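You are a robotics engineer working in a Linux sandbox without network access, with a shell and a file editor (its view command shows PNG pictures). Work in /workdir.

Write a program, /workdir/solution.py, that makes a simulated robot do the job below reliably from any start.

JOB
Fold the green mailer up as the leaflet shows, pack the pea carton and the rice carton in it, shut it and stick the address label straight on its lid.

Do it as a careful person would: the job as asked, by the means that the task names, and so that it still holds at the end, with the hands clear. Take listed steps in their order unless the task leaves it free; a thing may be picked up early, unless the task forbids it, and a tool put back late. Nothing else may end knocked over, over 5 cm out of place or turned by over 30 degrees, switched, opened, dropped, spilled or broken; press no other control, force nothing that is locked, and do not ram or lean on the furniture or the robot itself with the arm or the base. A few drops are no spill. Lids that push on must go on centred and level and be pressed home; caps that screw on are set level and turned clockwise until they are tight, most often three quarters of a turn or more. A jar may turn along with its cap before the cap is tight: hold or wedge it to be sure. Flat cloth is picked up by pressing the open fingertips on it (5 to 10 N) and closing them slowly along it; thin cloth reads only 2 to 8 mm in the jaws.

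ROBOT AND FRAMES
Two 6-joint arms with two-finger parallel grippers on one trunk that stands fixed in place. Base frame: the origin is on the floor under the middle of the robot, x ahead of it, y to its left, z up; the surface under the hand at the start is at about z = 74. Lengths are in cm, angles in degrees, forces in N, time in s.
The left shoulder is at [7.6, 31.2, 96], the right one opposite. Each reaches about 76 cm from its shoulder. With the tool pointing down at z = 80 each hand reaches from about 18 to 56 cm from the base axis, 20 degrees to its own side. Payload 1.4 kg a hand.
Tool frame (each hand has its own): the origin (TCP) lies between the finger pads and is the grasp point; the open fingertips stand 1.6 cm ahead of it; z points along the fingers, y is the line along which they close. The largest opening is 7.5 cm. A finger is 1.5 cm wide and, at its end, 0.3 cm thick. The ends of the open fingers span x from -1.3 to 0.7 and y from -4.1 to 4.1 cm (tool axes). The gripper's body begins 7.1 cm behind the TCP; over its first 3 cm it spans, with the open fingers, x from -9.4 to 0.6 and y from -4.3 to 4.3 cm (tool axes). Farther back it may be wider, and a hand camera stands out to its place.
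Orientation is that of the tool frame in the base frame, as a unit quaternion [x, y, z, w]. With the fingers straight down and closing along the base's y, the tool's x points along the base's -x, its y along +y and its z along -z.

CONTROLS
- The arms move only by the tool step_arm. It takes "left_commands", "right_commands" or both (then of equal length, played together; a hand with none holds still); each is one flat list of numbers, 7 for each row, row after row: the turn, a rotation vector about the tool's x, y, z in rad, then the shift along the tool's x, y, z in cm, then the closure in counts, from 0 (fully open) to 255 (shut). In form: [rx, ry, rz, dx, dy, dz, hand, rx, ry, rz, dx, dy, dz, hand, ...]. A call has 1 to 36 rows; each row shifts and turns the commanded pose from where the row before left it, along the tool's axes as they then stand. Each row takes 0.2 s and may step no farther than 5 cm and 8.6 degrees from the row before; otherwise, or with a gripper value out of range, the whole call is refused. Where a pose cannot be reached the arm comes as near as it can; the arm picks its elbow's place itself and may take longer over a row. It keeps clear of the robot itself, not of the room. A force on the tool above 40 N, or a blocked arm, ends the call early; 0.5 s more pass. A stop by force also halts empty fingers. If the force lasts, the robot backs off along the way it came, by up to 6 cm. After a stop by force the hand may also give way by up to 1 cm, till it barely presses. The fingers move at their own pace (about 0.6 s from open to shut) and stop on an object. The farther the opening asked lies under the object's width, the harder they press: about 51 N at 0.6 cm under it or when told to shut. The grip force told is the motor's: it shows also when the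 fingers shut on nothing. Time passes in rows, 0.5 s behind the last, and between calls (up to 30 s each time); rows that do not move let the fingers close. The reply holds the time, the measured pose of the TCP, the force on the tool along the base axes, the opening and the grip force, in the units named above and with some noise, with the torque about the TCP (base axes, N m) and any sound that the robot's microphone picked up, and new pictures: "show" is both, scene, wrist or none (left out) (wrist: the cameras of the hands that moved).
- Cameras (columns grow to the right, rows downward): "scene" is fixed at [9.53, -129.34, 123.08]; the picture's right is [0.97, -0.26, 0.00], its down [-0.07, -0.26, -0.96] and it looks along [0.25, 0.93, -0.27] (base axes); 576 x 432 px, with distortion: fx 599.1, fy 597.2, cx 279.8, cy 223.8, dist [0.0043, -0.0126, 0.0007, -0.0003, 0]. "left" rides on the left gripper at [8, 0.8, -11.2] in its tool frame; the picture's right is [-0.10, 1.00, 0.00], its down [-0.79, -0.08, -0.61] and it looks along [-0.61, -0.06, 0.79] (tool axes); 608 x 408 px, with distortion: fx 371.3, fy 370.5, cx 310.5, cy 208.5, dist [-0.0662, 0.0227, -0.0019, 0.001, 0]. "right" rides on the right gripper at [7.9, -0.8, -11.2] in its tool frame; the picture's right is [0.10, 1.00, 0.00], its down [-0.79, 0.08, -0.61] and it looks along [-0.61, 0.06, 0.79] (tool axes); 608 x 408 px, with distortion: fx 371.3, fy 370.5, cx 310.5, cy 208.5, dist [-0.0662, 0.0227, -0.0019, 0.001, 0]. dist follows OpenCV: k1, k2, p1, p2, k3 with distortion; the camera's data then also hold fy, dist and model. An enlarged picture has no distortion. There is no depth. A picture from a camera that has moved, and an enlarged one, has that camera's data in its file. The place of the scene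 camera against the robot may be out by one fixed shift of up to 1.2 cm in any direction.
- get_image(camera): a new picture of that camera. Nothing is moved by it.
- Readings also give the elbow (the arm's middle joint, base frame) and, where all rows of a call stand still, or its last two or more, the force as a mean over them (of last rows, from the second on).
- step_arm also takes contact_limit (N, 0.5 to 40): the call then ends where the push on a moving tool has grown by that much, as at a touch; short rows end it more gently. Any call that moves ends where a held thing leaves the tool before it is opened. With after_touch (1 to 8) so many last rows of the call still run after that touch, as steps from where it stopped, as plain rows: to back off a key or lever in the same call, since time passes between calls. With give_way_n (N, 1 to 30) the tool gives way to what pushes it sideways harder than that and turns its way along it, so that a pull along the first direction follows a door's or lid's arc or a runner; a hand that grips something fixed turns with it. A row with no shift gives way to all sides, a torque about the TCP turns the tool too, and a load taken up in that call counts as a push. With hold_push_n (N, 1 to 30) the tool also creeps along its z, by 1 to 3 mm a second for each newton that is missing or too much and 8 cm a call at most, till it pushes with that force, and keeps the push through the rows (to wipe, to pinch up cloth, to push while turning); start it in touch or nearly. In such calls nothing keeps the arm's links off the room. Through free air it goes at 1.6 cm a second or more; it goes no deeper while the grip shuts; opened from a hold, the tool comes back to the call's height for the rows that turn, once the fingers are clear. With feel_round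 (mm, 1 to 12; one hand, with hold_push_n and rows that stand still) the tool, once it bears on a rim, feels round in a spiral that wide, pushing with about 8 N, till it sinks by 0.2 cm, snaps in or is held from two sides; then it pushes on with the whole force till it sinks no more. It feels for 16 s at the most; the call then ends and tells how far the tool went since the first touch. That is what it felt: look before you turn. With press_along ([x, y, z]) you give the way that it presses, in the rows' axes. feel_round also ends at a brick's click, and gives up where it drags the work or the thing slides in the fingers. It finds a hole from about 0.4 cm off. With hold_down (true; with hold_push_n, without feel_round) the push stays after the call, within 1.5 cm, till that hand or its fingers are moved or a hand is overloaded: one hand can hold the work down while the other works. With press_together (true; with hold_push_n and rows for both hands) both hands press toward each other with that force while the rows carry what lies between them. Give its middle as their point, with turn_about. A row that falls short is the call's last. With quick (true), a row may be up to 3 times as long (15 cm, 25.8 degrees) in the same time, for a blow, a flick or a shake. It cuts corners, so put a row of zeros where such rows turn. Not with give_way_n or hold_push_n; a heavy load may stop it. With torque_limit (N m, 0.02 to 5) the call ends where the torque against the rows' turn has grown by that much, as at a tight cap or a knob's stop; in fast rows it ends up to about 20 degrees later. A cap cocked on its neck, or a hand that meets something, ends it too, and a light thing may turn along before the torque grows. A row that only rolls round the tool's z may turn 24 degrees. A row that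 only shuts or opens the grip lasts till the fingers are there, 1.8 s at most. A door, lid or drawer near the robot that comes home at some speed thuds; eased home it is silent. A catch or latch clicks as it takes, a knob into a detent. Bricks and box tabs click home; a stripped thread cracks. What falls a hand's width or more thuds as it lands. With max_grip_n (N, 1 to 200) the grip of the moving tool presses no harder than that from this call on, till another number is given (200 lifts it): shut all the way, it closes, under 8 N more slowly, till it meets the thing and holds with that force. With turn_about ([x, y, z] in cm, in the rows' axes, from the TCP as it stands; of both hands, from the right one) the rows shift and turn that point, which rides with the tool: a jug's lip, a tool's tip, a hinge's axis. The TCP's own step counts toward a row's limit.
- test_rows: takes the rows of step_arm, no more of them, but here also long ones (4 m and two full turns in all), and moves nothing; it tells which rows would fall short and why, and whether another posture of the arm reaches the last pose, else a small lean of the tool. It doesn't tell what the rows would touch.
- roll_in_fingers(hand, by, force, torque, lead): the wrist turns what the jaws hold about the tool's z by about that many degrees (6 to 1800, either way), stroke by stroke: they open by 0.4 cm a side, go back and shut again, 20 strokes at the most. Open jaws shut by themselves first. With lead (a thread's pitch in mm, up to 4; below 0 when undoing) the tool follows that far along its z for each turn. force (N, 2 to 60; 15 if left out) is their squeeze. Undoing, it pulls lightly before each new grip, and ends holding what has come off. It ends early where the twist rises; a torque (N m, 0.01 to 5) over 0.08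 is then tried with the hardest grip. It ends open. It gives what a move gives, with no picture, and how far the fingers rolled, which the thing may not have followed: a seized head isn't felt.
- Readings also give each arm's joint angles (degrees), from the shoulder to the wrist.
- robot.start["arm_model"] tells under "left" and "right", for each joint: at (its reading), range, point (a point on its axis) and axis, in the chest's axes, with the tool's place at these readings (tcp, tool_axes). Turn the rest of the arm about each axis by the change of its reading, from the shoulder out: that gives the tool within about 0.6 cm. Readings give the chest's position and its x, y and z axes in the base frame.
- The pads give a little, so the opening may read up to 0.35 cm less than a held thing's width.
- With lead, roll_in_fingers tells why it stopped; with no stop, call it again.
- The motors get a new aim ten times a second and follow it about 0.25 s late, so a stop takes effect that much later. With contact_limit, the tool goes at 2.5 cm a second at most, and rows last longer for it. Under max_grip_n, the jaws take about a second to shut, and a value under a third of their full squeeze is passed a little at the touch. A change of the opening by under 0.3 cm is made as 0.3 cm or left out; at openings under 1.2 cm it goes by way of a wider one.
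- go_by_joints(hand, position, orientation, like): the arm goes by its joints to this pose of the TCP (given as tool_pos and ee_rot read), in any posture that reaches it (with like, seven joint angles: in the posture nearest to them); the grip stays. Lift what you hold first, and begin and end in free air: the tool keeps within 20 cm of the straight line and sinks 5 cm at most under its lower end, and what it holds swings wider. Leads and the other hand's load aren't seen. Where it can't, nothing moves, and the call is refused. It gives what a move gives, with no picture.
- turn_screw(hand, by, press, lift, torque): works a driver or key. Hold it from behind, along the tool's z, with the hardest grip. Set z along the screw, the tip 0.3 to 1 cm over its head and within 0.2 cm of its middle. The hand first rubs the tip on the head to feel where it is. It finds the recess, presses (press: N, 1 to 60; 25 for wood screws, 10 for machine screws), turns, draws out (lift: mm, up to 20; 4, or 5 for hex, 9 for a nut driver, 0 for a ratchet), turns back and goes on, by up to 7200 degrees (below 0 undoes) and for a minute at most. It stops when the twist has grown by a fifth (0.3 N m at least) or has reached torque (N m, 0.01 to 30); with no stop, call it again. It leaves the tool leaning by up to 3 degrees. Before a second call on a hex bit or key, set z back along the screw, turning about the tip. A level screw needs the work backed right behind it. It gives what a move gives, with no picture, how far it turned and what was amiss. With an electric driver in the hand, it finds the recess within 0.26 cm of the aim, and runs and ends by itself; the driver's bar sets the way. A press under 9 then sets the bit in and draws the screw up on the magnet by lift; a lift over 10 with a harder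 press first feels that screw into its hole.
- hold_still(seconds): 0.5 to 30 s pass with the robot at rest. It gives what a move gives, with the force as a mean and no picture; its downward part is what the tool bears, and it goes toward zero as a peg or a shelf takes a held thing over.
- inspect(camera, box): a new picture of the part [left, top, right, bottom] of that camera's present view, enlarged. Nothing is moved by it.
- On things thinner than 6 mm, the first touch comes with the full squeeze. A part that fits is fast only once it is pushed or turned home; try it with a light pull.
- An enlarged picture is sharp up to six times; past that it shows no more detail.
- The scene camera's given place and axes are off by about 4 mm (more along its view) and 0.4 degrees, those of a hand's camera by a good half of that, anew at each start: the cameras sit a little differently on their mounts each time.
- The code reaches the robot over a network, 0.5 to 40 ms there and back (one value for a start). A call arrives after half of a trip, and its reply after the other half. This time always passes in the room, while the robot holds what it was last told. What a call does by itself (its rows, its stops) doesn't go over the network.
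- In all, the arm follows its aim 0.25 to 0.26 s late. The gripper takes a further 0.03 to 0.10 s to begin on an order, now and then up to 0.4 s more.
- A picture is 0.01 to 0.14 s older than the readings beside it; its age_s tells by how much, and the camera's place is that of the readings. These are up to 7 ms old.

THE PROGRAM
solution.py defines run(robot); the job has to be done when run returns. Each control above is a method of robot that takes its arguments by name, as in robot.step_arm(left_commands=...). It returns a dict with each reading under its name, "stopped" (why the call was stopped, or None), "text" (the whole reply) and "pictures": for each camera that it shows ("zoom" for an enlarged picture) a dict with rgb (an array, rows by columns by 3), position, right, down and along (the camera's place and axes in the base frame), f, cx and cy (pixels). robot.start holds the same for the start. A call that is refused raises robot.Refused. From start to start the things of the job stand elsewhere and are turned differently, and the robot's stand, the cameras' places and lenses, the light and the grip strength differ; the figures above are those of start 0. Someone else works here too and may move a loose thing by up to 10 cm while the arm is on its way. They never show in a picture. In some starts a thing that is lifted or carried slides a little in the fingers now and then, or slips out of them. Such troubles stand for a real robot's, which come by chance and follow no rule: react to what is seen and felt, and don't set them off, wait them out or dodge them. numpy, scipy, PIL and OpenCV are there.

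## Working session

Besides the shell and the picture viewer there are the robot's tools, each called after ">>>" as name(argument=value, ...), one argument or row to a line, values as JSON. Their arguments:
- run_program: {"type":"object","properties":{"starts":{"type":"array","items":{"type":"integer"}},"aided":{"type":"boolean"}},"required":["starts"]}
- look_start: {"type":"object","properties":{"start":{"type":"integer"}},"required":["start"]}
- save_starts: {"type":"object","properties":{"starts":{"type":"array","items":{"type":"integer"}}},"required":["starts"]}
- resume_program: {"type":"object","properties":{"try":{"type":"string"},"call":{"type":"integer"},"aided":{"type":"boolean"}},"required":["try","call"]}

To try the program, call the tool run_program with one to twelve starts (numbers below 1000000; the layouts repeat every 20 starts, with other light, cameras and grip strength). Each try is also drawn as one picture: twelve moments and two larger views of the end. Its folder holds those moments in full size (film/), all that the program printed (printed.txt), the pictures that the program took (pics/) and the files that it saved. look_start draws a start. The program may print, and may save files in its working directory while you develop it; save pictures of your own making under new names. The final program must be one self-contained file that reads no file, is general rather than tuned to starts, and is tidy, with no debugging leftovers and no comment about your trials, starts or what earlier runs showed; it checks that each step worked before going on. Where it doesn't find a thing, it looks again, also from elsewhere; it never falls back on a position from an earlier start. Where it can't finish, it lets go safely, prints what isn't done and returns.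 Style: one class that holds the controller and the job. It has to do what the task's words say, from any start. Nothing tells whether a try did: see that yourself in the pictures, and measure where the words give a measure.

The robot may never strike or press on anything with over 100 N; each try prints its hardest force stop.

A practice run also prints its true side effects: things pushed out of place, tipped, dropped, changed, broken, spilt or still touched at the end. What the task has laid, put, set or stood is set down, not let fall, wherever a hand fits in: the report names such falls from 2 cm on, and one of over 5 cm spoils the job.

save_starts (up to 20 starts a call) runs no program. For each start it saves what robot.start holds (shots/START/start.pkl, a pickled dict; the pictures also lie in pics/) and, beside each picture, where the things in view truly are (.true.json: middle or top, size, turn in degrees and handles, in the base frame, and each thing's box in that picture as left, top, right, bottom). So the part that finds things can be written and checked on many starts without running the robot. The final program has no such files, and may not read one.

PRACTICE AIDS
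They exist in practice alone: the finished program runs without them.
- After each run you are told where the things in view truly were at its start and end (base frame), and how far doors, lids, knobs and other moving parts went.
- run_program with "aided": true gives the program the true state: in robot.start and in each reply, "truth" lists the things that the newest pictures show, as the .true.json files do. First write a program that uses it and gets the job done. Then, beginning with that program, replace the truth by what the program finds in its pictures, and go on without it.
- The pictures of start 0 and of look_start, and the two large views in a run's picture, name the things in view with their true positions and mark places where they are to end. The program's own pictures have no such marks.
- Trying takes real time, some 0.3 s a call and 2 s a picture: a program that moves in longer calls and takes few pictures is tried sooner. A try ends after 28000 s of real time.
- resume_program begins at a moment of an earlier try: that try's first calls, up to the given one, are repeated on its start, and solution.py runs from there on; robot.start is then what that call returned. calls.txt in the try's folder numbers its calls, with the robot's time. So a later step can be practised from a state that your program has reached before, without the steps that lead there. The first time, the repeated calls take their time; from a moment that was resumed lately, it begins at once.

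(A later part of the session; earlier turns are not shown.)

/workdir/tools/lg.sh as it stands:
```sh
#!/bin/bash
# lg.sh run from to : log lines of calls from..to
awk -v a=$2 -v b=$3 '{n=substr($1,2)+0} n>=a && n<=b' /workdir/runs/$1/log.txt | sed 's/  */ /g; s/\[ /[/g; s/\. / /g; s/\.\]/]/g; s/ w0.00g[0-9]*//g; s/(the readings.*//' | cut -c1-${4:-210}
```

>>> run_program(
  starts=[102,105,108,111],
  aided=true,
)

```text
start 102: the program ran to its end; ended at 385 s after 188 calls; force stops 0; side effects: none; picture: runs/077_start102/film.png
truly, at the start (base frame, cm): green mailer middle [48.4, -8.8, 74.1], turned -129.0 degrees; pea carton middle [51.5, 21.0, 76.3], turned -82.0 degrees; green mailer inside top [48.7, -9.1, 74.3], turned -129.0 degrees; rice carton middle [62.4, 22.0, 76.3], turned -89.0 degrees; address label middle [46.7, -54.3, 82.4], turned -76.0 degrees; green mailer right front ear middle [33.6, -13.2, 74.1], turned to -0.0 degrees (shut 90.0, open 0.0); green mailer right wall top middle [38.2, -21.2, 74.1], turned to 0.0 degrees (shut 90.0, open 0.0); green mailer right inner wall middle [36.4, -23.5, 74.1], turned to 0.0 degrees (shut 90.0, open 0.0); green mailer right outer wall middle [40.1, -18.9, 74.1], turned to 0.0 degrees (shut 90.0, open 0.0); green mailer front wall middle [41.6, -3.3, 74.1], turned to 0.0 degrees (shut 90.0, open 0.0); green mailer right back ear middle [47.0, -24.2, 74.1], turned to 0.0 degrees (shut 90.0, open 0.0); green mailer back wall middle [55.2, -14.4, 74.1], turned to -0.0 degrees (shut 90.0, open 0.0); green mailer right lid wing middle [55.0, -28.6, 74.1], turned to 0.0 degrees (shut 90.0, open 0.0); green mailer left front ear middle [49.7, 6.5, 74.1], turned to -0.0 degrees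 (shut 90.0, open 0.0); green mailer left outer wall middle [56.6, 1.2, 74.1], turned to 0.0 degrees (shut 90.0, open 0.0); green mailer lid middle [61.9, -19.9, 74.1], turned to 0.0 degrees (shut 90.0, open 0.0)
truly, at the end (base frame, cm): green mailer middle [44.9, -11.7, 74.1], turned -93.0 degrees; pea carton middle [52.0, 27.7, 76.3], turned -86.0 degrees; green mailer inside top [45.3, -11.7, 74.3], turned -93.0 degrees; rice carton middle [62.4, 22.0, 76.3], turned -89.0 degrees; address label middle [46.7, -54.3, 82.4], turned -76.0 degrees; green mailer left lid wing middle [53.3, -0.9, 85.5], turned to 2.6 degrees (shut 90.0, open 0.0); green mailer right lid wing middle [52.3, -23.2, 85.5], turned to -0.0 degrees (shut 90.0, open 0.0); green mailer left front ear middle [41.9, -1.5, 76.7], turned to 90.2 degrees (shut 90.0, open 0.0); green mailer right front ear middle [40.9, -21.5, 76.7], turned to 89.4 degrees (shut 90.0, open 0.0); green mailer left inner wall middle [45.8, 7.2, 74.2], turned to 0.2 degrees (shut 90.0, open 0.0); green mailer right inner wall middle [44.0, -30.6, 74.2], turned to 0.1 degrees (shut 90.0, open 0.0); green mailer left wall top middle [45.7, 4.3, 74.2], turned to 0.2 degrees (shut 90.0, open 0.0); green mailer right wall top middle [44.1, -27.6, 74.2], turned to 0.1 degrees (shut 90.0, open 0.0); green mailer right back ear middle [48.3, -22.1, 77.1], turned to 84.1 degrees (shut 90.0, open 0.0); green mailer left back ear middle [51.5, 0.7, 76.7], turned to 12.0 degrees (shut 90.0, open 0.0); green mailer left outer wall middle [45.5, 1.3, 74.2], turned to 0.0 degrees (shut 90.0, open 0.0)
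truly, parts that move: green mailer right front ear turns from 90 (shut) to 0 (open) degrees: -0 at the start, -72.6 to 151.1 on the way, 89.4 at the end; green mailer right wall top turns from 90 (shut) to 0 (open) degrees: 0 at the start, -0.3 to 0.1 on the way, 0.1 at the end; green mailer right inner wall turns from 90 (shut) to 0 (open) degrees: 0 at the start, 0 to 0.3 on the way, 0.1 at the end; green mailer right outer wall turns from 90 (shut) to 0 (open) degrees: 0 at the start, 0 to 0.2 on the way, 0 at the end; green mailer front wall turns from 90 (shut) to 0 (open) degrees: 0 at the start, 0 to 159 on the way, 88.7 at the end; green mailer right back ear turns from 90 (shut) to 0 (open) degrees: 0 at the start, -55.8 to 142.5 on the way, 84.1 at the end; green mailer back wall turns from 90 (shut) to 0 (open) degrees: -0 at the start, -0 to 155.1 on the way, 81.2 at the end; green mailer right lid wing turns from 90 (shut) to 0 (open) degrees: 0 at the start, 0 to 0.5 on the way, -0 at the end
FAILED place_blank 0 57
FAILED fold_ears l 0 172
FAILED fold_ears l 1 186
Not finished: the left ears are not folded in (the step failed each time); the steps after that are not done.

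start 105: the program ran to its end; ended at 716 s after 335 calls; force stops 2, the hardest at 40 N; side effects: none; picture: runs/077_start105/film.png
truly, at the start (base frame, cm): green mailer middle [43.8, 0.2, 74.1], turned -121.0 degrees; pea carton middle [38.6, 35.6, 76.3], turned -95.0 degrees; green mailer inside top [44.2, 0.0, 74.3], turned -121.0 degrees; rice carton middle [49.5, 34.0, 76.3], turned -102.0 degrees; address label middle [40.7, -31.2, 82.4], turned -94.0 degrees; green mailer left front ear middle [43.0, 15.6, 74.1], turned to -0.0 degrees (shut 90.0, open 0.0); green mailer front wall middle [36.3, 4.8, 74.1], turned to 0.0 degrees (shut 90.0, open 0.0); label feeder middle [44.3, -31.5, 78.6], turned -94.0 degrees; green mailer left outer wall middle [50.6, 11.3, 74.1], turned to 0.0 degrees (shut 90.0, open 0.0); green mailer left wall top middle [52.1, 13.9, 74.1], turned to 0.0 degrees (shut 90.0, open 0.0); green mailer left inner wall middle [53.6, 16.4, 74.1], turned to 0.0 degrees (shut 90.0, open 0.0); parcel goods board middle [44.1, 34.8, 75.9], turned -98.0 degrees; parcel label board middle [49.2, -31.8, 75.9], turned -94.0 degrees; green mailer right front ear middle [29.8, -6.2, 74.1], turned to -0.0 degrees (shut 90.0, open 0.0); green mailer left back ear middle [57.8, 6.6, 74.1], turned to 0.0 degrees (shut 90.0, open 0.0); green mailer right inner wall middle [34.0, -16.0, 74.1], turned to 0.0 degrees (shut 90.0, open 0.0)
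truly, at the end (base frame, cm): green mailer middle [45.2, -0.6, 74.1], turned -96.0 degrees; pea carton middle [45.0, -4.0, 75.7], turned 174.0 degrees; rice carton middle [45.4, 3.9, 75.7], turned 174.0 degrees; address label middle [41.4, -28.2, 82.4], turned -109.0 degrees; green mailer left lid wing middle [46.0, 8.5, 81.4], turned to 91.6 degrees (shut 90.0, open 0.0); green mailer right lid wing middle [44.1, -9.7, 81.4], turned to 91.7 degrees (shut 90.0, open 0.0); green mailer left wall top middle [46.3, 9.4, 79.5], turned to 86.4 degrees (shut 90.0, open 0.0); green mailer right wall top middle [44.2, -10.6, 79.5], turned to 80.2 degrees (shut 90.0, open 0.0); label feeder middle [44.9, -29.4, 78.6], turned -109.0 degrees; green mailer left outer wall middle [46.3, 9.7, 76.8], turned to 89.5 degrees (shut 90.0, open 0.0); green mailer right outer wall middle [44.1, -10.9, 76.8], turned to 89.6 degrees (shut 90.0, open 0.0); green mailer left inner wall middle [46.3, 9.0, 76.9], turned to 92.8 degrees (shut 90.0, open 0.0); green mailer right inner wall middle [44.2, -10.2, 77.0], turned to 98.9 degrees (shut 90.0, open 0.0); green mailer tuck flap middle [39.2, 0.0, 85.8], turned to 47.6 degrees (shut 90.0, open 0.0); green mailer lid middle [46.3, -0.7, 82.9], turned to 53.9 degrees (shut 90.0, open 0.0); parcel goods board middle [44.1, 34.8, 75.9], turned -98.0 degrees
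truly, parts that move: green mailer left front ear turns from 90 (shut) to 0 (open) degrees: -0 at the start, -65.3 to 148.6 on the way, 89.5 at the end; green mailer front wall turns from 90 (shut) to 0 (open) degrees: 0 at the start, 0 to 156.7 on the way, 91 at the end; green mailer left outer wall turns from 90 (shut) to 0 (open) degrees: 0 at the start, 0 to 90.5 on the way, 89.5 at the end; green mailer left wall top turns from 90 (shut) to 0 (open) degrees: 0 at the start, -0.2 to 99.4 on the way, 86.4 at the end; green mailer left inner wall turns from 90 (shut) to 0 (open) degrees: 0 at the start, 0 to 109.7 on the way, 92.8 at the end; green mailer right front ear turns from 90 (shut) to 0 (open) degrees: -0 at the start, -65.3 to 153 on the way, 89.6 at the end; green mailer left back ear turns from 90 (shut) to 0 (open) degrees: 0 at the start, -31.7 to 146.8 on the way, 89.6 at the end; green mailer right inner wall turns from 90 (shut) to 0 (open) degrees: 0 at the start, -1 to 111.2 on the way, 98.9 at the end
FAILED fold_side r 0 185
FAILED shut_lid 0 323
FAILED shut_lid 1 333
Not finished: the lid is not shut (the step failed each time); the steps after that are not done.

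start 108: the program ran to its end; ended at 753 s after 353 calls; force stops 0; side effects: none; picture: runs/077_start108/film.png
truly, at the start (base frame, cm): green mailer middle [37.6, 8.3, 74.1], turned -75.0 degrees; pea carton middle [43.3, 40.2, 76.3], turned 82.0 degrees; green mailer inside top [38.0, 8.4, 74.3], turned -75.0 degrees; rice carton middle [32.5, 42.3, 76.3], turned 75.0 degrees; address label middle [29.2, -31.1, 82.4], turned -91.0 degrees; label feeder middle [32.9, -31.2, 78.6], turned -91.0 degrees; parcel label board middle [37.8, -31.3, 75.9], turned -91.0 degrees; green mailer left wall top middle [33.5, 23.8, 74.1], turned to 0.0 degrees (shut 90.0, open 0.0); green mailer left inner wall middle [32.8, 26.6, 74.1], turned to 0.0 degrees (shut 90.0, open 0.0); green mailer left outer wall middle [34.3, 20.9, 74.1], turned to 0.0 degrees (shut 90.0, open 0.0); green mailer left front ear middle [26.0, 18.4, 74.1], turned to -0.0 degrees (shut 90.0, open 0.0); green mailer left back ear middle [42.8, 22.8, 74.1], turned to 0.0 degrees (shut 90.0, open 0.0); parcel goods board middle [37.9, 41.3, 75.9], turned 79.0 degrees; green mailer front wall middle [29.1, 6.1, 74.1], turned to 0.0 degrees (shut 90.0, open 0.0); green mailer back wall middle [46.1, 10.6, 74.1], turned to -0.0 degrees (shut 90.0, open 0.0); green mailer left lid wing middle [51.8, 23.6, 74.1], turned to 0.0 degrees (shut 90.0, open 0.0)
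truly, at the end (base frame, cm): green mailer middle [33.6, 10.7, 74.1], turned -53.0 degrees; pea carton middle [35.6, 7.7, 75.7], turned 35.0 degrees; green mailer inside top [33.9, 10.9, 74.3], turned -53.0 degrees; rice carton middle [30.4, 14.1, 75.7], turned 36.0 degrees; address label middle [29.2, -31.1, 82.4], turned -91.0 degrees; green mailer left lid wing middle [30.0, 20.1, 84.9], turned to 74.8 degrees (shut 90.0, open 0.0); green mailer right lid wing middle [41.2, 5.0, 84.9], turned to 92.6 degrees (shut 90.0, open 0.0); green mailer left wall top middle [27.6, 18.7, 79.4], turned to 93.5 degrees (shut 90.0, open 0.0); green mailer tuck flap middle [34.2, 11.1, 90.5], turned to 86.4 degrees (shut 90.0, open 0.0); green mailer right wall top middle [39.6, 2.6, 79.4], turned to 93.0 degrees (shut 90.0, open 0.0); green mailer lid middle [37.3, 13.4, 85.2], turned to 16.4 degrees (shut 90.0, open 0.0); green mailer left back ear middle [30.4, 20.8, 76.7], turned to 89.5 degrees (shut 90.0, open 0.0); green mailer left outer wall middle [27.4, 19.0, 76.8], turned to 89.5 degrees (shut 90.0, open 0.0); green mailer left inner wall middle [27.8, 18.4, 76.8], turned to 85.7 degrees (shut 90.0, open 0.0); green mailer right outer wall middle [39.8, 2.4, 76.8], turned to 89.5 degrees (shut 90.0, open 0.0); green mailer right inner wall middle [39.3, 2.9, 76.8], turned to 86.3 degrees (shut 90.0, open 0.0)
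truly, parts that move: green mailer left wall top turns from 90 (shut) to 0 (open) degrees: 0 at the start, -0.3 to 99.3 on the way, 93.5 at the end; green mailer left inner wall turns from 90 (shut) to 0 (open) degrees: 0 at the start, 0 to 111.8 on the way, 85.7 at the end; green mailer left outer wall turns from 90 (shut) to 0 (open) degrees: 0 at the start, 0 to 90.5 on the way, 89.5 at the end; green mailer left front ear turns from 90 (shut) to 0 (open) degrees: -0 at the start, -67.4 to 146.9 on the way, 89.5 at the end; green mailer left back ear turns from 90 (shut) to 0 (open) degrees: 0 at the start, -45.1 to 148.6 on the way, 89.5 at the end; green mailer front wall turns from 90 (shut) to 0 (open) degrees: 0 at the start, 0 to 157.4 on the way, 89.6 at the end; green mailer back wall turns from 90 (shut) to 0 (open) degrees: -0 at the start, -0 to 152.1 on the way, 89.2 at the end; green mailer left lid wing turns from 90 (shut) to 0 (open) degrees: 0 at the start, -10.7 to 164.9 on the way, 74.8 at the end
FAILED fold_side r 0 193
FAILED shut_lid 0 341
FAILED shut_lid 1 351
Not finished: the lid is not shut (the step failed each time); the steps after that are not done.

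start 111: the program ran to its end; ended at 720 s after 347 calls; force stops 1, the hardest at 40 N; side effects: none; picture: runs/077_start111/film.png
truly, at the start (base frame, cm): green mailer middle [47.0, -12.1, 74.1], turned -62.0 degrees; pea carton middle [47.8, 35.8, 76.3], turned -155.0 degrees; green mailer inside top [47.4, -11.9, 74.3], turned -62.0 degrees; rice carton middle [51.9, 25.6, 76.3], turned -162.0 degrees; address label middle [39.5, -47.9, 82.4], turned -90.0 degrees; green mailer front wall middle [39.3, -16.2, 74.1], turned to 0.0 degrees (shut 90.0, open 0.0); green mailer left front ear middle [33.4, -4.9, 74.1], turned to -0.0 degrees (shut 90.0, open 0.0); green mailer left inner wall middle [38.3, 4.6, 74.1], turned to 0.0 degrees (shut 90.0, open 0.0); green mailer left wall top middle [39.6, 2.0, 74.1], turned to 0.0 degrees (shut 90.0, open 0.0); green mailer left outer wall middle [41.0, -0.6, 74.1], turned to 0.0 degrees (shut 90.0, open 0.0); green mailer right front ear middle [45.2, -27.4, 74.1], turned to -0.0 degrees (shut 90.0, open 0.0); green mailer left back ear middle [48.8, 3.2, 74.1], turned to 0.0 degrees (shut 90.0, open 0.0); green mailer right outer wall middle [53.1, -23.6, 74.1], turned to 0.0 degrees (shut 90.0, open 0.0); green mailer right wall top middle [54.4, -26.3, 74.1], turned to 0.0 degrees (shut 90.0, open 0.0); green mailer back wall middle [54.8, -8.0, 74.1], turned to -0.0 degrees (shut 90.0, open 0.0); green mailer right inner wall middle [55.8, -28.9, 74.1], turned to 0.0 degrees (shut 90.0, open 0.0)
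truly, at the end (base frame, cm): green mailer middle [44.5, -9.7, 74.1], turned -82.0 degrees; address label middle [40.4, -47.9, 82.4], turned -92.0 degrees; green mailer right wall top middle [46.0, -19.6, 79.5], turned to 80.5 degrees (shut 90.0, open 0.0); green mailer left wall top middle [43.1, 0.2, 79.5], turned to 85.7 degrees (shut 90.0, open 0.0); green mailer right outer wall middle [46.1, -19.9, 76.8], turned to 89.5 degrees (shut 90.0, open 0.0); green mailer left outer wall middle [43.0, 0.6, 76.8], turned to 89.5 degrees (shut 90.0, open 0.0); green mailer right lid wing middle [45.8, -18.8, 77.3], turned to 91.2 degrees (shut 90.0, open 0.0); green mailer right inner wall middle [46.0, -19.2, 77.0], turned to 98.6 degrees (shut 90.0, open 0.0); green mailer left lid wing middle [43.1, -0.7, 77.3], turned to 91.5 degrees (shut 90.0, open 0.0); green mailer left inner wall middle [43.1, -0.2, 76.9], turned to 93.5 degrees (shut 90.0, open 0.0); label feeder middle [44.1, -48.1, 78.6], turned -92.0 degrees; green mailer lid middle [44.6, -9.7, 79.2], turned to 91.1 degrees (shut 90.0, open 0.0); green mailer front wall middle [38.4, -10.6, 76.8], turned to 89.3 degrees (shut 90.0, open 0.0); green mailer tuck flap middle [38.7, -10.6, 76.7], turned to 88.4 degrees (shut 90.0, open 0.0); parcel label board middle [47.7, -47.9, 75.9], turned -89.0 degrees; green mailer back wall middle [50.6, -8.8, 76.8], turned to 91.1 degrees (shut 90.0, open 0.0)
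truly, parts that move: green mailer front wall turns from 90 (shut) to 0 (open) degrees: 0 at the start, 0 to 159 on the way, 89.3 at the end; green mailer left front ear turns from 90 (shut) to 0 (open) degrees: -0 at the start, -72.7 to 151.5 on the way, 89.5 at the end; green mailer left inner wall turns from 90 (shut) to 0 (open) degrees: 0 at the start, -2.6 to 108.2 on the way, 93.5 at the end; green mailer left wall top turns from 90 (shut) to 0 (open) degrees: 0 at the start, -0.5 to 99.3 on the way, 85.7 at the end; green mailer left outer wall turns from 90 (shut) to 0 (open) degrees: 0 at the start, 0 to 90.5 on the way, 89.5 at the end; green mailer right front ear turns from 90 (shut) to 0 (open) degrees: -0 at the start, -72.7 to 151.8 on the way, 89.5 at the end; green mailer left back ear turns from 90 (shut) to 0 (open) degrees: 0 at the start, -33.3 to 149.6 on the way, 89.5 at the end; green mailer right outer wall turns from 90 (shut) to 0 (open) degrees: 0 at the start, 0 to 90.2 on the way, 89.5 at the end
FAILED place_blank 0 58
FAILED stick_label 0 329
FAILED stick_label 1 345
Not finished: the label is not stuck on (the step failed each time); the steps after that are not done.
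```

```bash
cd /workdir/tools; grep -h "STEP" ../runs/077_start111/log.txt | awk '{printf "%s%s:%s(%s) ", $1,$3,$4,$(NF-2)}'; echo; ./lg.sh 077_start111 222 347 190 | grep -v "park.both\|hold_carton\|retreat"
```

```text
[34]0:place_blank(28.9) [58]0:place_blank(55.5) [70]1:raise_front(66.4) [83]2:fold_front(105.7) [107]3:fold_back(149.5) [132]4:fold_ears(208.4) [146]5:fold_ears(259.1) [160]6:fold_side(309.1) [186]7:fold_side(385.1) [216]8:pack(456.1) [236]9:pack(486.3) [256]10:crease_wings(514.4) [265]11:fold_wing(537.9) [276]12:fold_wing(560.0) [287]13:crease_flap(581.9) [300]14:shut_lid(608.5) [313]15:stick_label(634.2) [329]15:stick_label(675.7) 
[222] pick_carton L[-1 -0.2 2.1] d[-0 -0.2 0.1] F[-1 1 2] w7.47g0 a0
[223] pick_carton L[-1 -0.1 2 ] d[-0 -0.1 -0 ] F[0 0 2] w5.37g22 a0
[224] pick_carton L[-2.1 -0.1 10.4] d[-0.1 -0.1 -0.1] F[4 0 -3] w5.38g22 a1
[225] pack L[-1.1 3.8 10.5] d[0.1 -0.1 -0 ] F[-4 -11 -3] w5.38g22 a0
[228] THING pea err [-0 -0.55 0.45] -0.2 true [42.2, -13.3, 83.2] -173.0 1 {'pitch': np.float64(-1.3), 'roll': np.float64(-1.1)}
[228] doubt {'x': np.float64(0.16), 'y': np.float64(0.18), 'z': np.float64(0.26), 'yaw': np.float64(1.87), 'pitch': np.float64(3.68), 'roll': np.float64(2.16)} 61
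[229] pack L[-1 3.7 2.4] d[-0.4 -0.2 0.1] F[-4 -7 4] w5.38g23 a1
[230] pack L[-1.6 3.9 9 ] d[-0.1 0 -0.1] F[2 5 -2] w6.54g0 a0
[231] pack L[-1.7 3.7 16.9] d[-0.1 -0.3 -0.1] F[-1 -5 -3] w7.45g0 a4
[235] LOOK True err 0.13 0.14 -0.7 b=0 || true fw=89? bw=89? lbe=90 lfe=90 lw=90 lt=86 li=94 rbe=90? rfe=90 rw=90 rt=80 ri=99 rG=8 | 42.5 -10.3 7
[236] DONE pack p fw=89? bw=89? lbe=90 lfe=90 lw=90 lt=86 li=94 rbe=90? rfe=90 rw=90 rt=80 ri=99 rG=8 | 42.5 -10.3 7
[236] STEP 9 pack r 0 t 486.3 real 650
[237] pack L[-2.9 -26.1 19.1] d[0.1 -0.1 0.1] F[3 4 1] w7.45g0 a0 R[-4.1 -25.1 17 ] d[-0.1 -0.1 0 ] F[-5 3 -1] w7.50g0 a0
[238] look_down_at L[-0 -3.5 21.9] d[-0 1 0.1] F[0 -6 -3] w7.45g0 a3
[239] THING rice err [-0.01 0.17 0.01] -0.1 true [51.9, 25.6, 76.3] -162.0 0 {}
[240] pick_carton L[-1.5 -0.2 7.1] d[-0 -0.2 0.1] F[-1 -1 2] w7.45g0 a0
[241] THING rice err [0.05 0.25 -0.01] -0.4 true [51.9, 25.6, 76.3] -162.0 0 {}
[242] pick_carton L[-1 -0.1 2.1] d[0 -0.1 0.1] F[-2 1 2] w7.45g0 a0
[243] pick_carton L[-1.1 -0.1 1.9] d[-0.1 -0.1 -0.1] F[1 0 2] w5.38g22 a0
[244] pick_carton L[-2.2 -0.1 10.1] d[-0.2 -0.1 -0.4] F[3 0 -4] w5.38g22 a1
[245] pack L[-1.2 -3.8 10.7] d[0 0.1 0.2] F[-5 -9 -1] w5.38g22 a0
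[248] THING rice err [0.16 0.14 -0.84] 2.5 true [41.9, -6.3, 84.1] -174.0 0 {'pitch': np.float64(15.3), 'roll': np.float64(-0.0)}
[248] doubt {'x': np.float64(0.17), 'y': np.float64(0.16), 'z': np.float64(0.1), 'yaw': np.float64(1.06), 'pitch': np.float64(0.76), 'roll': np.float64(1.37)} 76
[249] pack L[-1.3 -4.3 3 ] d[-0.4 -0.4 0.2] F[-3 -5 5] w5.38g22 a1
[250] pack L[-1.8 -3.8 9.8] d[0.1 0.1 0.1] F[1 1 -3] w6.46g0 a0
[251] pack L[-1.7 -3.8 17.1] d[0.1 0 0.1] F[0 -1 -2] w7.46g0 a0
[255] LOOK True err 0.15 0.12 -0.8 b=0 || true fw=89? bw=89? lbe=90? lfe=90 lw=90 lt=86 li=94 rbe=90 rfe=90 rw=90 rt=80 ri=99 rG=8 | 42.5 -10.3 7
[256] DONE pack r fw=89? bw=89? lbe=90? lfe=90 lw=90 lt=86 li=94 rbe=90 rfe=90 rw=90 rt=80 ri=99 rG=8 | 42.5 -10.3 7
[256] STEP 10 crease_wings 0 t 514.4 real 685
[257] crease_wings.both L[6.1 -11.6 12.3] d[-0.1 -0.3 -0.2] F[-2 -2 0] w0.21g55 a1 R[6.2 -11.3 12.4] d[0 -0 -0.1] F[4 -2 0] w0.21g55 a1
[258] crease_wings.both L[4 -10.1 12.3] d[-0.2 -0.1 -0.2] F[-2 -5 2] w0.21g55 a1 R[4.3 -10 12.4] d[0 -0 -0.1] F[4 -1 1] w0.21g55 a1
[259] crease_wings L[4.3 -10.2 12.4] d[0 -0.2 -0.1] F[3 4 0] w0.21g55 a0 R[4.2 -10.2 12.4] d[-0.1 -0.2 -0.1] F[-1 0 2] w0.21g55 a0
[260] crease_wings L[4.3 -10.2 12.3] d[-0 -0.2 -0.2] F[0 -1 3] w0.21g55 a1 R[4.4 -10.2 12.4] d[0.1 -0.2 -0.1] F[-7 2 1] w0.21g55 a0
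[261] crease_wings.both L[0.7 -12.3 16.8] d[0.1 0.3 0.2] F[2 1 -1] w4.01g0 a0 R[0.7 -12.6 16.7] d[0.1 -0.1 0.1] F[5 0 0] w4.01g0 a0
[265] LOOK True err 0.03 -0.01 -0.3 lG=54 rG=57 b=0 || true fw=89? bw=89? lbe=90? lfe=90 lw=90 lt=86 li=94 lG=54 rbe=90 rfe=90 rw=90 rt=80 ri=99 rG=53 | 42.9 -10.2 6
[265] DONE crease_wings fw=89? bw=89? lbe=90? lfe=90 lw=90 lt=86 li=94 lG=54 rbe=90 rfe=90 rw=90 rt=80 ri=99 rG=53 | 42.9 -10.2 6
[265] STEP 11 fold_wing r 0 t 537.9 real 730
[269] fold_wing R[4.9 -6.1 13 ] d[0 0.2 0.3] F[2 -3 0] w1.38g1 a1
[271] fold_wing R[3.1 -15.6 12.7] d[0.1 -0.2 0 ] F[-4 2 0] w5.31g0 a4
[272] fold_wing L[-2.4 -3.6 12.7] d[0 -0.1 0.1] F[1 0 -2] a0
[276] LOOK True err 0.13 0.03 -0.4 rG=91 b=0 || true fw=89? bw=89? lbe=90 lfe=90 lw=90 lt=86 li=94 lG=53 rbe=90? rfe=90 rw=90 rt=80 ri=99 rG=91 | 42.9 -10.2 6
[276] DONE fold_wing r fw=89? bw=89? lbe=90 lfe=90 lw=90 lt=86 li=94 lG=53 rbe=90? rfe=90 rw=90 rt=80 ri=99 rG=91 | 42.9 -10.2 6
[276] STEP 12 fold_wing l 0 t 560.0 real 768
[280] fold_wing L[4.8 -6 13.7] d[-0.1 0.4 1 ] F[-4 -4 2] w1.31g1 a1
[282] fold_wing L[3 -15.5 12.7] d[0.1 -0 0 ] F[4 2 -1] w5.25g0 a0
[283] fold_wing R[-2 -3.8 12.7] d[0.2 -0 0.1] F[0 0 -2] a0
[287] LOOK True err 0.13 -0.08 -0.5 lG=93 b=0 || true fw=89? bw=89? lbe=90? lfe=90 lw=90 lt=86 li=94 lG=92 rbe=90 rfe=90 rw=90 rt=80 ri=99 rG=91 | 42.9 -10.2 6
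[287] DONE fold_wing l fw=89? bw=89? lbe=90? lfe=90 lw=90 lt=86 li=94 lG=92 rbe=90 rfe=90 rw=90 rt=80 ri=99 rG=91 | 42.9 -10.2 6
[287] STEP 13 crease_flap 0 t 581.9 real 799
[291] crease_flap R[6 -6.2 20.2] d[-0.1 -0 -0.1] F[-1 0 1] w0.21g55 a0
[292] crease_flap R[9.3 -6.6 16.7] d[-0.1 -0.4 0.3] F[-3 -2 7] w0.21g55 a1
[294] crease_flap R[3.1 -6.4 18.9] d[0.2 -0.2 -0.1] F[2 1 0] w0.20g55 a0
[295] crease_flap R[3.5 -12.5 19.1] d[0.1 -0.3 0.1] F[-5 4 0] w2.98g0 a0
[296] crease_flap L[-2.3 -3.5 12.6] d[0.2 0 0 ] F[0 1 -3] a0
[300] LOOK True err 0.08 0.13 0.0 tf=54 lid=-1 b=0 || true fw=89? bw=89? tf=56 lbe=90? lfe=90 lw=90 lt=86 li=94 lG=92 rbe=90? rfe=90 rw=90 rt=80 ri=99 rG=91 | 43.0 -10.3 6
[300] DONE crease_flap fw=89? bw=89? tf=56 lbe=90? lfe=90 lw=90 lt=86 li=94 lG=92 rbe=90? rfe=90 rw=90 rt=80 ri=99 rG=91 | 43.0 -10.3 6
[300] STEP 14 shut_lid 0 t 608.5 real 847
[301] shut_lid L[-4.1 -25.1 17 ] d[-0.1 -0.1 0 ] F[2 3 0] w7.50g0 a1 R[2 -2.1 17.1] d[-0.2 -0.1 -0.4] F[4 0 6] w3.97g0 a1
[303] move R[-4 -2 5.6] d[0.9 0 0.5] F[1 -1 5] w3.37g0 a2
[303] shut_lid R[-4 -2 5.6] d[0.9 0 0.5] F[1 -1 5] w3.37g0 a2
[304] shut_lid L[-2.8 -6.6 7.9] d[-0.3 -0.3 0.3] F[0 -1 9] a1
[305] shut_lid R[-4.1 -25 17.3] d[-0.1 -0 0.3] F[-5 4 -3] w7.50g0 a1
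[306] shut_lid L[-3.5 -7.3 5.2] d[-0.7 -1 -0.4] F[-1 -2 19] a3
[307] shut_lid L[-3.5 -7.1 12.7] d[0 0.2 0.1] F[-1 -1 -3] a0
[313] LOOK True err 0.09 0.08 0.4 lid=95 tf=80 b=0 || true fw=89? bw=89? tf=56? lbe=90 lfe=90 lw=90 lt=86 li=94 lG=92 rbe=90? rfe=90 rw=90 rt=80 ri=99 rG=91 | 44.5 -9.7 8
[313] DONE shut_lid fw=89? bw=89? tf=56? lbe=90 lfe=90 lw=90 lt=86 li=94 lG=92 rbe=90? rfe=90 rw=90 rt=80 ri=99 rG=91 | 44.5 -9.7 8
[313] STEP 15 stick_label 0 t 634.2 real 895
[314] stick_label L[-4 -25.1 17 ] d[0 -0.1 0 ] F[2 3 1] w7.50g0 a0 R[-3 -26 19] d[0 -0 0] F[0 0 1] w7.50g0 a0
[315] look_down_at R[-7.7 -4.6 27.9] d[0.1 -0.1 0 ] F[1 3 2] w7.50g0 a0
[316] THING label err [-0.19 0.02 0.08] 0.1 true [39.5, -47.9, 82.4] -90.0 0 {}
[317] peel_label R[-5.5 -0.1 1.9] d[0 -0.1 -0.1] F[-1 -1 2] w4.00g0 a0
[318] THING label err [-0.34 0.06 0.15] 0.8 true [39.5, -47.9, 82.4] -90.0 0 {}
[319] peel_label R[-0.9 -0 0.8] d[-0 -0 -0.1] F[-2 1 2] w0.60g0 a1
[320] peel_label R[-0.9 0.2 0.9] d[-0 0.2 0.1] F[0 1 0] w0.02g55 a1
[321] peel_label R[-0.9 0.1 1.1] d[0 -0.1 -1.6] F[5 -5 -12] w0.02g55 a1
[322] peel_label R[-0.9 0.1 0.9] d[-0 -0.1 -0 ] F[1 0 1] w0.02g55 a1
[323] peel_label R[-0.9 0.2 1.1] d[0 0 -1.6] F[4 -2 -10] w0.02g55 a1
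[324] peel_label R[-0.8 0.2 0.9] d[0.1 0 -0 ] F[0 -2 3] w0.02g55 a1
[325] peel_label R[-0.9 0.3 1.1] d[-0 0.1 -1.6] F[5 0 -10] w0.02g55 a2
[326] peel_label R[-0.9 0.2 0.9] d[-0 0 -0] F[0 0 2] w0.02g55 a1
[327] peel_label R[-0.6 0.2 1.1] d[0.3 0 -1.6] F[4 1 -11] w0.02g55 a2
[328] peel_label R[-0.7 0.2 0.9] d[0.2 0 0 ] F[-1 5 2] w0.02g55 a1
[329] peel_label R[-6 -0.1 10.1] d[-0 -0.1 0.1] F[1 -1 -2] w2.04g0 a0
[329] FAILED stick_label fw=89? bw=89? lid=91? tf=88? lbe=90? lfe=90? lw=90? lt=86? li=94? lG=92? rbe=90? rfe=90? rw=90? rt=80? ri=99? rG=91? | 44.5 -9.7 8
[329] STEP 15 stick_label 1 t 675.7 real 968
[330] stick_label L[-4 -25.2 16.9] d[-0 -0.2 -0.1] F[1 1 0] w7.50g0 a0 R[-2.9 -26.1 18.9] d[0.1 -0.1 -0.1] F[-5 1 -2] w7.50g0 a0
[331] look_down_at R[-7.7 -4.5 27.8] d[0.1 -0 -0.1] F[1 2 0] w7.50g0 a0
[332] THING label err [-0.23 -0 0.08] -0.2 true [39.8, -47.9, 82.4] -91.0 0 {}
[333] peel_label R[-5.4 -0.1 2 ] d[0.1 -0.1 0 ] F[0 0 2] w4.00g0 a0
[334] THING label err [-0.36 -0.02 0.14] 0.6 true [39.8, -47.9, 82.4] -91.0 0 {}
[335] peel_label R[-0.8 -0.2 0.8] d[0.1 -0.2 -0.1] F[0 1 2] w0.60g0 a1
[336] peel_label R[-0.7 -0.2 0.7] d[0.1 -0.1 -0 ] F[-1 2 1] w0.02g55 a0
[337] peel_label R[-0.7 -0.2 0.9] d[0 0 -1.6] F[4 1 -9] w0.02g55 a2
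[338] peel_label R[-0.6 -0.3 0.7] d[0.1 -0 -0 ] F[0 2 3] w0.02g55 a1
[339] peel_label R[-0.5 -0.1 0.9] d[0.2 0.1 -1.6] F[5 -1 -11] w0.03g55 a1
[340] peel_label R[-0.5 -0.2 0.7] d[0.2 0 -0 ] F[2 1 3] w0.02g55 a0
[341] peel_label R[-0.4 0 0.9] d[0.3 0.3 -1.6] F[5 2 -10] w0.02g55 a2
[342] peel_label R[-0.4 -0 0.7] d[0.3 0.2 -0 ] F[2 0 2] w0.03g56 a2
[343] peel_label R[-0.2 -0.2 0.9] d[0.5 0 -1.6] F[6 0 -10] w0.03g55 a1
[344] peel_label R[-0.2 -0.3 0.7] d[0.5 -0 -0 ] F[2 1 1] w0.02g55 a0
[345] peel_label R[-6.1 -0.1 10.2] d[-0.1 -0.1 0.2] F[1 2 -2] w2.02g0 a0
[345] FAILED stick_label fw=89? bw=89? lid=91? tf=88? lbe=90? lfe=90? lw=90? lt=86? li=94? lG=92? rbe=90? rfe=90? rw=90? rt=80? ri=99? rG=91? | 44.5 -9.7 8
[347] END 720.1
```

```bash
cd /workdir; cat tools/s5.py | cut -c1-260; ls runs | tr '\n' ' '
```

```text
def pack(c,name,v):
    c.use('left'); t=c.T[name]; box=(c.o,c.phi); o=V(*t['centre'][:2],74.9); best=None; a=c.arm['left']
    for roll_ in (0,4,-4,8,-8,12,-12,16,-16):
        for yaw in (t['yaw'],t['yaw']+180):
            R=rz(yaw)@MIR@G(30,roll_)@MIR; j,ep,er=c.solve('left',o+rz(yaw)@V(-1,0,2),R)
            cost=ep*30+er*10+abs(roll_)+2*abs(j[5])
            if best is None or cost<best[0]: best=(cost,yaw,roll_)
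    print(name,np.round(best,1)); yaw=(best[1]+180)%360-180; R=G(30,best[2]); c.at(o,yaw)
    c.go(A=[P((-3,0,16),R,7.5,z=0),P((-1.5,0,6),R,7.5,z=0),P((-1,0,2),R,7.5,z=0,n=4)]); c.go(A=[P((-1,0,2),R,0,z=0,n=6)],max_grip_n=20); c.say('got','A')
    c.go(A=[P((-1,0,5),R,0,z=0,n=2),P((-3,0,14),R,0,z=0)]); c.at(*box); R=H(30); F=(0,0,1)
    c.go(A=[P((-3,-10,15),R,0,z=0),P((-1.5,v,10),R,0,z=0,F=F),P((-1,v,8.3),R,0,z=0,F=F),P((-1,v,3.2),R,0,z=0,n=4,F=F),P((-0.5,v,2.3),R,0,z=0,n=3,F=(0,0,-2)),P((-0.5,v,2.3),R,0,z=0,n=2,F=(0,0,-2))]); c.say('set','A'); c.snap('set')
    c.go(A=[P((-0.5,v,2.4),R,6.5,z=0,n=4),P((-1.5,v,9),R,6.5,z=0,n=3),P((-3,-12,15),R,6.5,z=0)],max_grip_n=200); c.look(); print(c.M.T@(c.T[name]['centre']-c.o),c.T[name]['yaw']-c.phi)
def lidpt(g,s,d,v):
    """lid at g degrees from shut; s along it, d in front of it"""
    return V(6.15-s*cosd(g)-d*sind(g),v,5.5+s*sind(g)-d*cosd(g))
def wings(c,top=100):
    both=lambda L:c.go(left=L,right=L)
    def w(om,wd=0,r=2.0,b=0,n=2,**k):
        R=rz(-om)@H(0,48,90); return P(lidpt(90,7,r*sind(om),-9.3-r*cosd(om))-b*R[:,2],R,wd,n=n,lw=om,llw=om,rlw=om,**k)
    both([w(0,5,b=9),w(0,5,b=4),w(0,5,n=3),w(0,0,n=4),w(0,0,n=2)]); c.say('wings','left','right')
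    both([w(om,F=(0,0,-2)) for om in (20,40,60,80,top)]); c.say('wings','left','right'); c.snap('wings'); c.wait(2)
    both([w(80),w(62),w(60,4,n=3),w(60,4,b=6)]); c.snap('wings rest'); c.frame()
def follow(c,steps,f,gain=2.5,tol=0.35,tries=2,cap=20):
    """steps: hand -> (point, R, push direction, extra force, options)"""
    for st in steps:
        for _ in range(tries):
            c.go(**{h:[P(q,R,n=3,F=f[h]*V(*e)+F,**k)] for h,(q,R,e,F,k) in st.items()}); err={h:(q-c.where(h))@V(*e) for h,(q,R,e,F,k) in st.items()}
            for h in st: f[h]=float(np.clip(f[h]+np.clip(gain*err[h],-2,3),0,cap))
            if max(err.values())<tol: break
        if type(c.robot).__name__!='Dry': print('  ',*[f'{h[0]} f{f[h]:.0f} e{err[h]:.1f}' for h in st],end=';')
CQ=V(-2,-3.2,3.1); RC=H(18,24,80)
def holdc(c,A=()):
    c.go(A=A,B=[P(CQ+(-3,-12,13),RC),P(CQ+(-1,-3,10),RC)]); press(c,CQ,RC,14,5)
def flappt(a,wd=0,r=2.8,n=2,N=0,out=0,g=90,T=0,D=0):
    R=ry(-a-90+g)@H(0,50,90); q=lidpt(g,12+r*cosd(a),r*sind(a),-6.2-out)
    return P(q,R,wd,n=n,F=N*V(cosd(g),0,-sind(g))+T*V(sind(g),0,cosd(g))-(0,0,D),tf=a,lid=90-g)
def flap(c,top=108,back=30):
    f=flappt
    c.go(A=[f(0,5,out=10),f(0,5,out=4),f(0,5,n=3),f(0,0,n=4),f(0,0,n=2)]); c.say('flap','A')
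    c.go(A=[f(k*top,N=2,g=90+k*back,T=5*min(1,0.3+2*k)) for k in np.linspace(0.15,1,6)]); c.say('flap','A'); c.wait(3)
    c.go(A=[f(88,g=108,T=1.5),f(68,g=94),f(54,g=86),f(54,3,g=88,n=4),f(54,3,g=88,out=6)]); c.snap('flap rest')
def wingtip(c,om,inw,g=90,out=0,gap=1.3,N=0,F=(0,0,0),n=2,r=3.2,w=None):
    d=r*sind(om)-0.15*cosd(om); Q=ry(g-90)
    return P(lidpt(g,7.2,d,-9.3-r*cosd(om)-0.15*sind(om)-out),Q@H(0,inw,90),w or d+0.15+gap,1,n=n,F=V(0,N*sind(om),0)+F,**{c.A[0]+'lw':om,'lid':90-g})
def squeeze(c,inw,top):
    for r in (2.6,2.0,3.0):
        w=lambda om,r=r,**k:wingtip(c,om,inw,r=r,**k)
        c.go(A=[w(48,out=8),w(48,out=1.7,gap=1.6),w(55,gap=1.6),w(75,N=3.5,n=3,gap=1.5),w(95,N=6.5,n=3),w(115,N=7,gap=0.8,n=3),w(135,r+0.3,N=7,gap=0.3,n=3),w(150,3.2,N=6,gap=0,n=3),w(top,3.2,N=6,gap=0,n=3)],max_grip_n=20); c.say('squeezed','A'); c.snap('squeez
        if 0.7<c.r[c.A+'_width']<2.4: return True
        c.go(A=[w(115,gap=3.5,n=3),w(90,out=3,gap=3.5),w(48,out=8)]); c.look()
def unsqueeze(c,inw,g=90):
    w=lambda om,**k:wingtip(c,om,inw,g,**k)
    c.go(A=[w(140,N=3,gap=0.3,n=3),w(115,N=2,gap=0.7,n=3),w(95,gap=1.9,n=3),w(90,out=2.5,gap=1.9),w(90,out=6,gap=1.9)],max_grip_n=200)
def tuck(c,r=3.3,inw=36):
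    def st(g,a,fwd,w,N=0,T=0,up=0,n=3):
        d=r*sind(a)-0.15*cosd(a)
        return P(lidpt(g,12+r*cosd(a)+0.15*sind(a)+up,d,-1),H(fwd,inw,90),w,1,n=n,F=N*V(cosd(g),0,-sind(g))-T*V(sind(g),0,cosd(g)),lid=90-g,tf=a)
    bk=lambda g,fwd,w,T,up=0,n=3:P(lidpt(g,9,-0.15-up,-1),H(fwd,inw,90),w,-1,n=n,F=(0,0,-T),lid=90-g,tf=95)
    c.go(A=[P((0,-12,24),H(5,45,90),4),st(90,55,0,4,up=3.5),st(90,55,0,4),st(90,75,0,4,3),st(87,90,0,4,5)]); c.say('on','A')
    c.go(A=[st(78,96,0,4,5.5,1.5),st(66,102,0,3.9,5.5,2.3),st(56,110,2,3.7,5,2.3),st(46,118,11,3.45,4,2.3)]); c.say('46','A'); c.snap('46')
    c.go(A=[st(36,120,20,3.45,3,2.3),st(26,120,30,3.45,2.5,2.3),st(19,120,35,3.45,2,2.3),st(14,118,36,3.5,2,2.5)]); c.say('14','A'); c.snap('14',size=30); c.probe('14')
    c.go(A=[bk(10,36,4.6,5),bk(5,36,6.5,7),bk(0,32,7,11),bk(0,32,7,11)]); c.say('home','A'); c.snap('home',size=30)
    R=H(12,24,90); q=V(-4.2,-1,5.65); c.go(A=[bk(0,32,7,0),bk(0,32,7,0,3),P(q+(0,0,3),R)]); c.probe('free'); c.frame()
    c.go(A=[P(q+(0,0,1),R),P(q,R,n=3),P(q,R,n=5,F=(0,0,-15)),P(q,R,n=4,F=(0,0,-15))]); c.say('press','A'); c.probe('press')
    c.go(A=lift(c,q,R,8)); c.snap('shut',size=30); c.wait(5); c.probe('shut'); c.frame()
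def shut(c):
    wings(c)
    for h in ('right','left'):
        park(c); c.use(h); holdc(c); squeeze(c,60,160); c.wait(1.5); unsqueeze(c,60)
        if h=='right': c.go(B=lift(c,CQ,RC,8))
    c.probe('wings'); c.frame(); flap(c); c.go(B=lift(c,CQ,RC,8)+[PARK]); c.probe('flap'); c.frame(); tuck(c); park(c)
PARK=P((-4,-24,17),H(10,18,70),0)
def aim(c,h,eye,at):
    """put the hand's camera at eye, looking at the point at (base frame)"""
    z=V(*at)-eye; z/=np.linalg.norm(z); y=np.cross(z,V(0,0,-1)); y/=np.linalg.norm(y); best=None
    for k in (0,90,-90,45,-45):
        R=np.c_[np.cross(y,z),y,z]@rz(k)@ry(25); p=V(*eye)-R@V(8,0,-11.2); j,ep,er=c.solve(h,p,R)
        if best is None or ep+er<best[0]-0.3: best=(ep+er,p,R)
    o,phi=c.o,c.phi; c.at((0,0,0),0); _,p,R=best
    c.go(**{h:[P(MIR@p,MIR@R@MIR,7.5,z=0) if h=='left' else P(p,R,7.5,z=0)]}); c.at(o,phi)
def label(c,inw=27):
    c.use('right'); t=c.T['address label']; box=(c.o,c.phi); c.at(t['centre'],t['yaw']+90)
    def fits(q,R): j,ep,er=c.solve('right',c.W(*q)-1.6*c.M@R[:,2],c.M@R); return ep<0.15 and er<1.5
    fw=next((f for f in (45,40,35,30) if fits((-5,0,-2),H(f,inw,-90)) and fits((-4,0,5),H(f,inw,-90))),25); print('label grip',fw)
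    R=H(fw,inw,-90); e=V(-sind(fw),0,cosd(fw)); HG=V(-1.55,0,0); z=-1.4*cosd(fw)/sind(fw); w=min((1.4-z)/sind(fw),7.5)
    c.go(A=[P((-8,0,9),R,w,-1),P((-7,0,z),R,w,-1),P((-3.5,0,z),R,w,-1,n=3),P((-3.3,0,1.0),R,w-1,-1,n=4),P(HG+1.4*e,R,0.5,n=5),P(HG+1.4*e,R,0.5,n=2)]); c.snap('round',cam='right')
    c.go(A=[P(HG,R,0.5,n=4,F=-3*e)]); q=c.where(c.A)+0.3*e; c.go(A=[P(q,R,0.5,n=2),P(q,R,0,n=6)]); c.say('pinch','A'); q=c.where(c.A)
    for a in (-19,19,-26,26):
        c.go(A=[P(q,R@rz(a),n=5),P(q,R,n=4),P(q+(0,0,1.8),R,n=4)]); c.say(f'twist{a}','A')
        if c.where(c.A)[2]-q[2]>1.2: break
        c.go(A=[P(q,R,n=3)])
    c.go(A=[P(q+(-1,0,9),R)]); c.snap('off',cam='right'); c.at(*box); R=H(40,inw,-90); v=-2
    arc=lambda t,up=0,n=3,N=0:P((4.75-6.0*cosd(t),v,5.75+6.0*sind(t)+up),R,n=n,F=(0,0,-N))
    c.go(A=[arc(50,6),arc(50,1.5)]); c.snap('over',q=(0,0,8),size=30)
    for t in (50,35,18): c.go(A=[arc(t)]); c.snap(f't{t}',q=(0,0,8),size=28); print(c.M.T@(c.T['address label']['centre']-c.o))
    c.go(A=[arc(2,N=3)]); c.say('laid','A'); c.snap('laid',q=(0,0,8),size=28)
    RB=H(0,42,90); q=V(3,-0.5,5.65); c.go(B=[P(q+(0,-10,10),RB)]); press(c,q,RB,10,5); m=c.where(c.A)
    c.go(A=[P(m,R,1,n=4),P(m+4*V(-sind(40),0,cosd(40)),R,1,n=5),P((-9,-8,14),R,1)]); c.snap('free',q=(0,0,6),size=28)
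    c.go(B=lift(c,q,RB,6)); c.snap('label',q=(0,0,6),size=28); print(c.M.T@(c.T['address label']['centre']-c.o),c.T['address label'])
def park(c):
    L=[P((-4,-24,17),H(10,18,70),0)]; c.go(left=L,right=L)
002_start2 003_start8 004_start2 005_start17 006_start17 007_start9 008_start9 009_start9 010_start3 011_start9 012_start9 013_start9 014_start9 015_start9 016_start9 017_start2 018_start2 019_start9 020_start9 021_start9 022_start19 022_start3 022_start6 022_start9 023_start3 023_start9 024_start3 024_start9 025_start9 026_start3 026_start9 027_start9 028_start9 029_start6 030_start19 030_start3 031_start19 031_start3 032_start19 032_start3 032_start46 033_start0 033_start14 033_start2 033_start7 034_start0 034_start2 034_start7 035_start0 035_start2 035_start7 036_start0 037_start13 037_start21 038_start0 038_start2 039_start0 040_start0 041_start0 042_start0 043_start0 044_start0 045_start0 046_start0 047_start0 048_start0 049_start0 050_start0 051_start0 052_start0 053_start0 054_start0 055_start0 056_start0 057_start0 058_start0 059_start0 060_start0 061_start1 061_start15 061_start16 061_start3 062_start1 062_start17 062_start3 063_start0 063_start15 063_start16 063_start17 063_start3 064_start0 064_start15 065_start0 065_start17 065_start3 066_start0 067_start0 068_start0 069_start100 069_start102 069_start109 069_start113 069_start114 069_start117 070_start100 070_start102 071_start100 071_start102 071_start113 071_start114 072_start100 072_start102 072_start114 073_start114 074_start114 075_start114 076_start114 077_start102 077_start105 077_start108 077_start111 
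```

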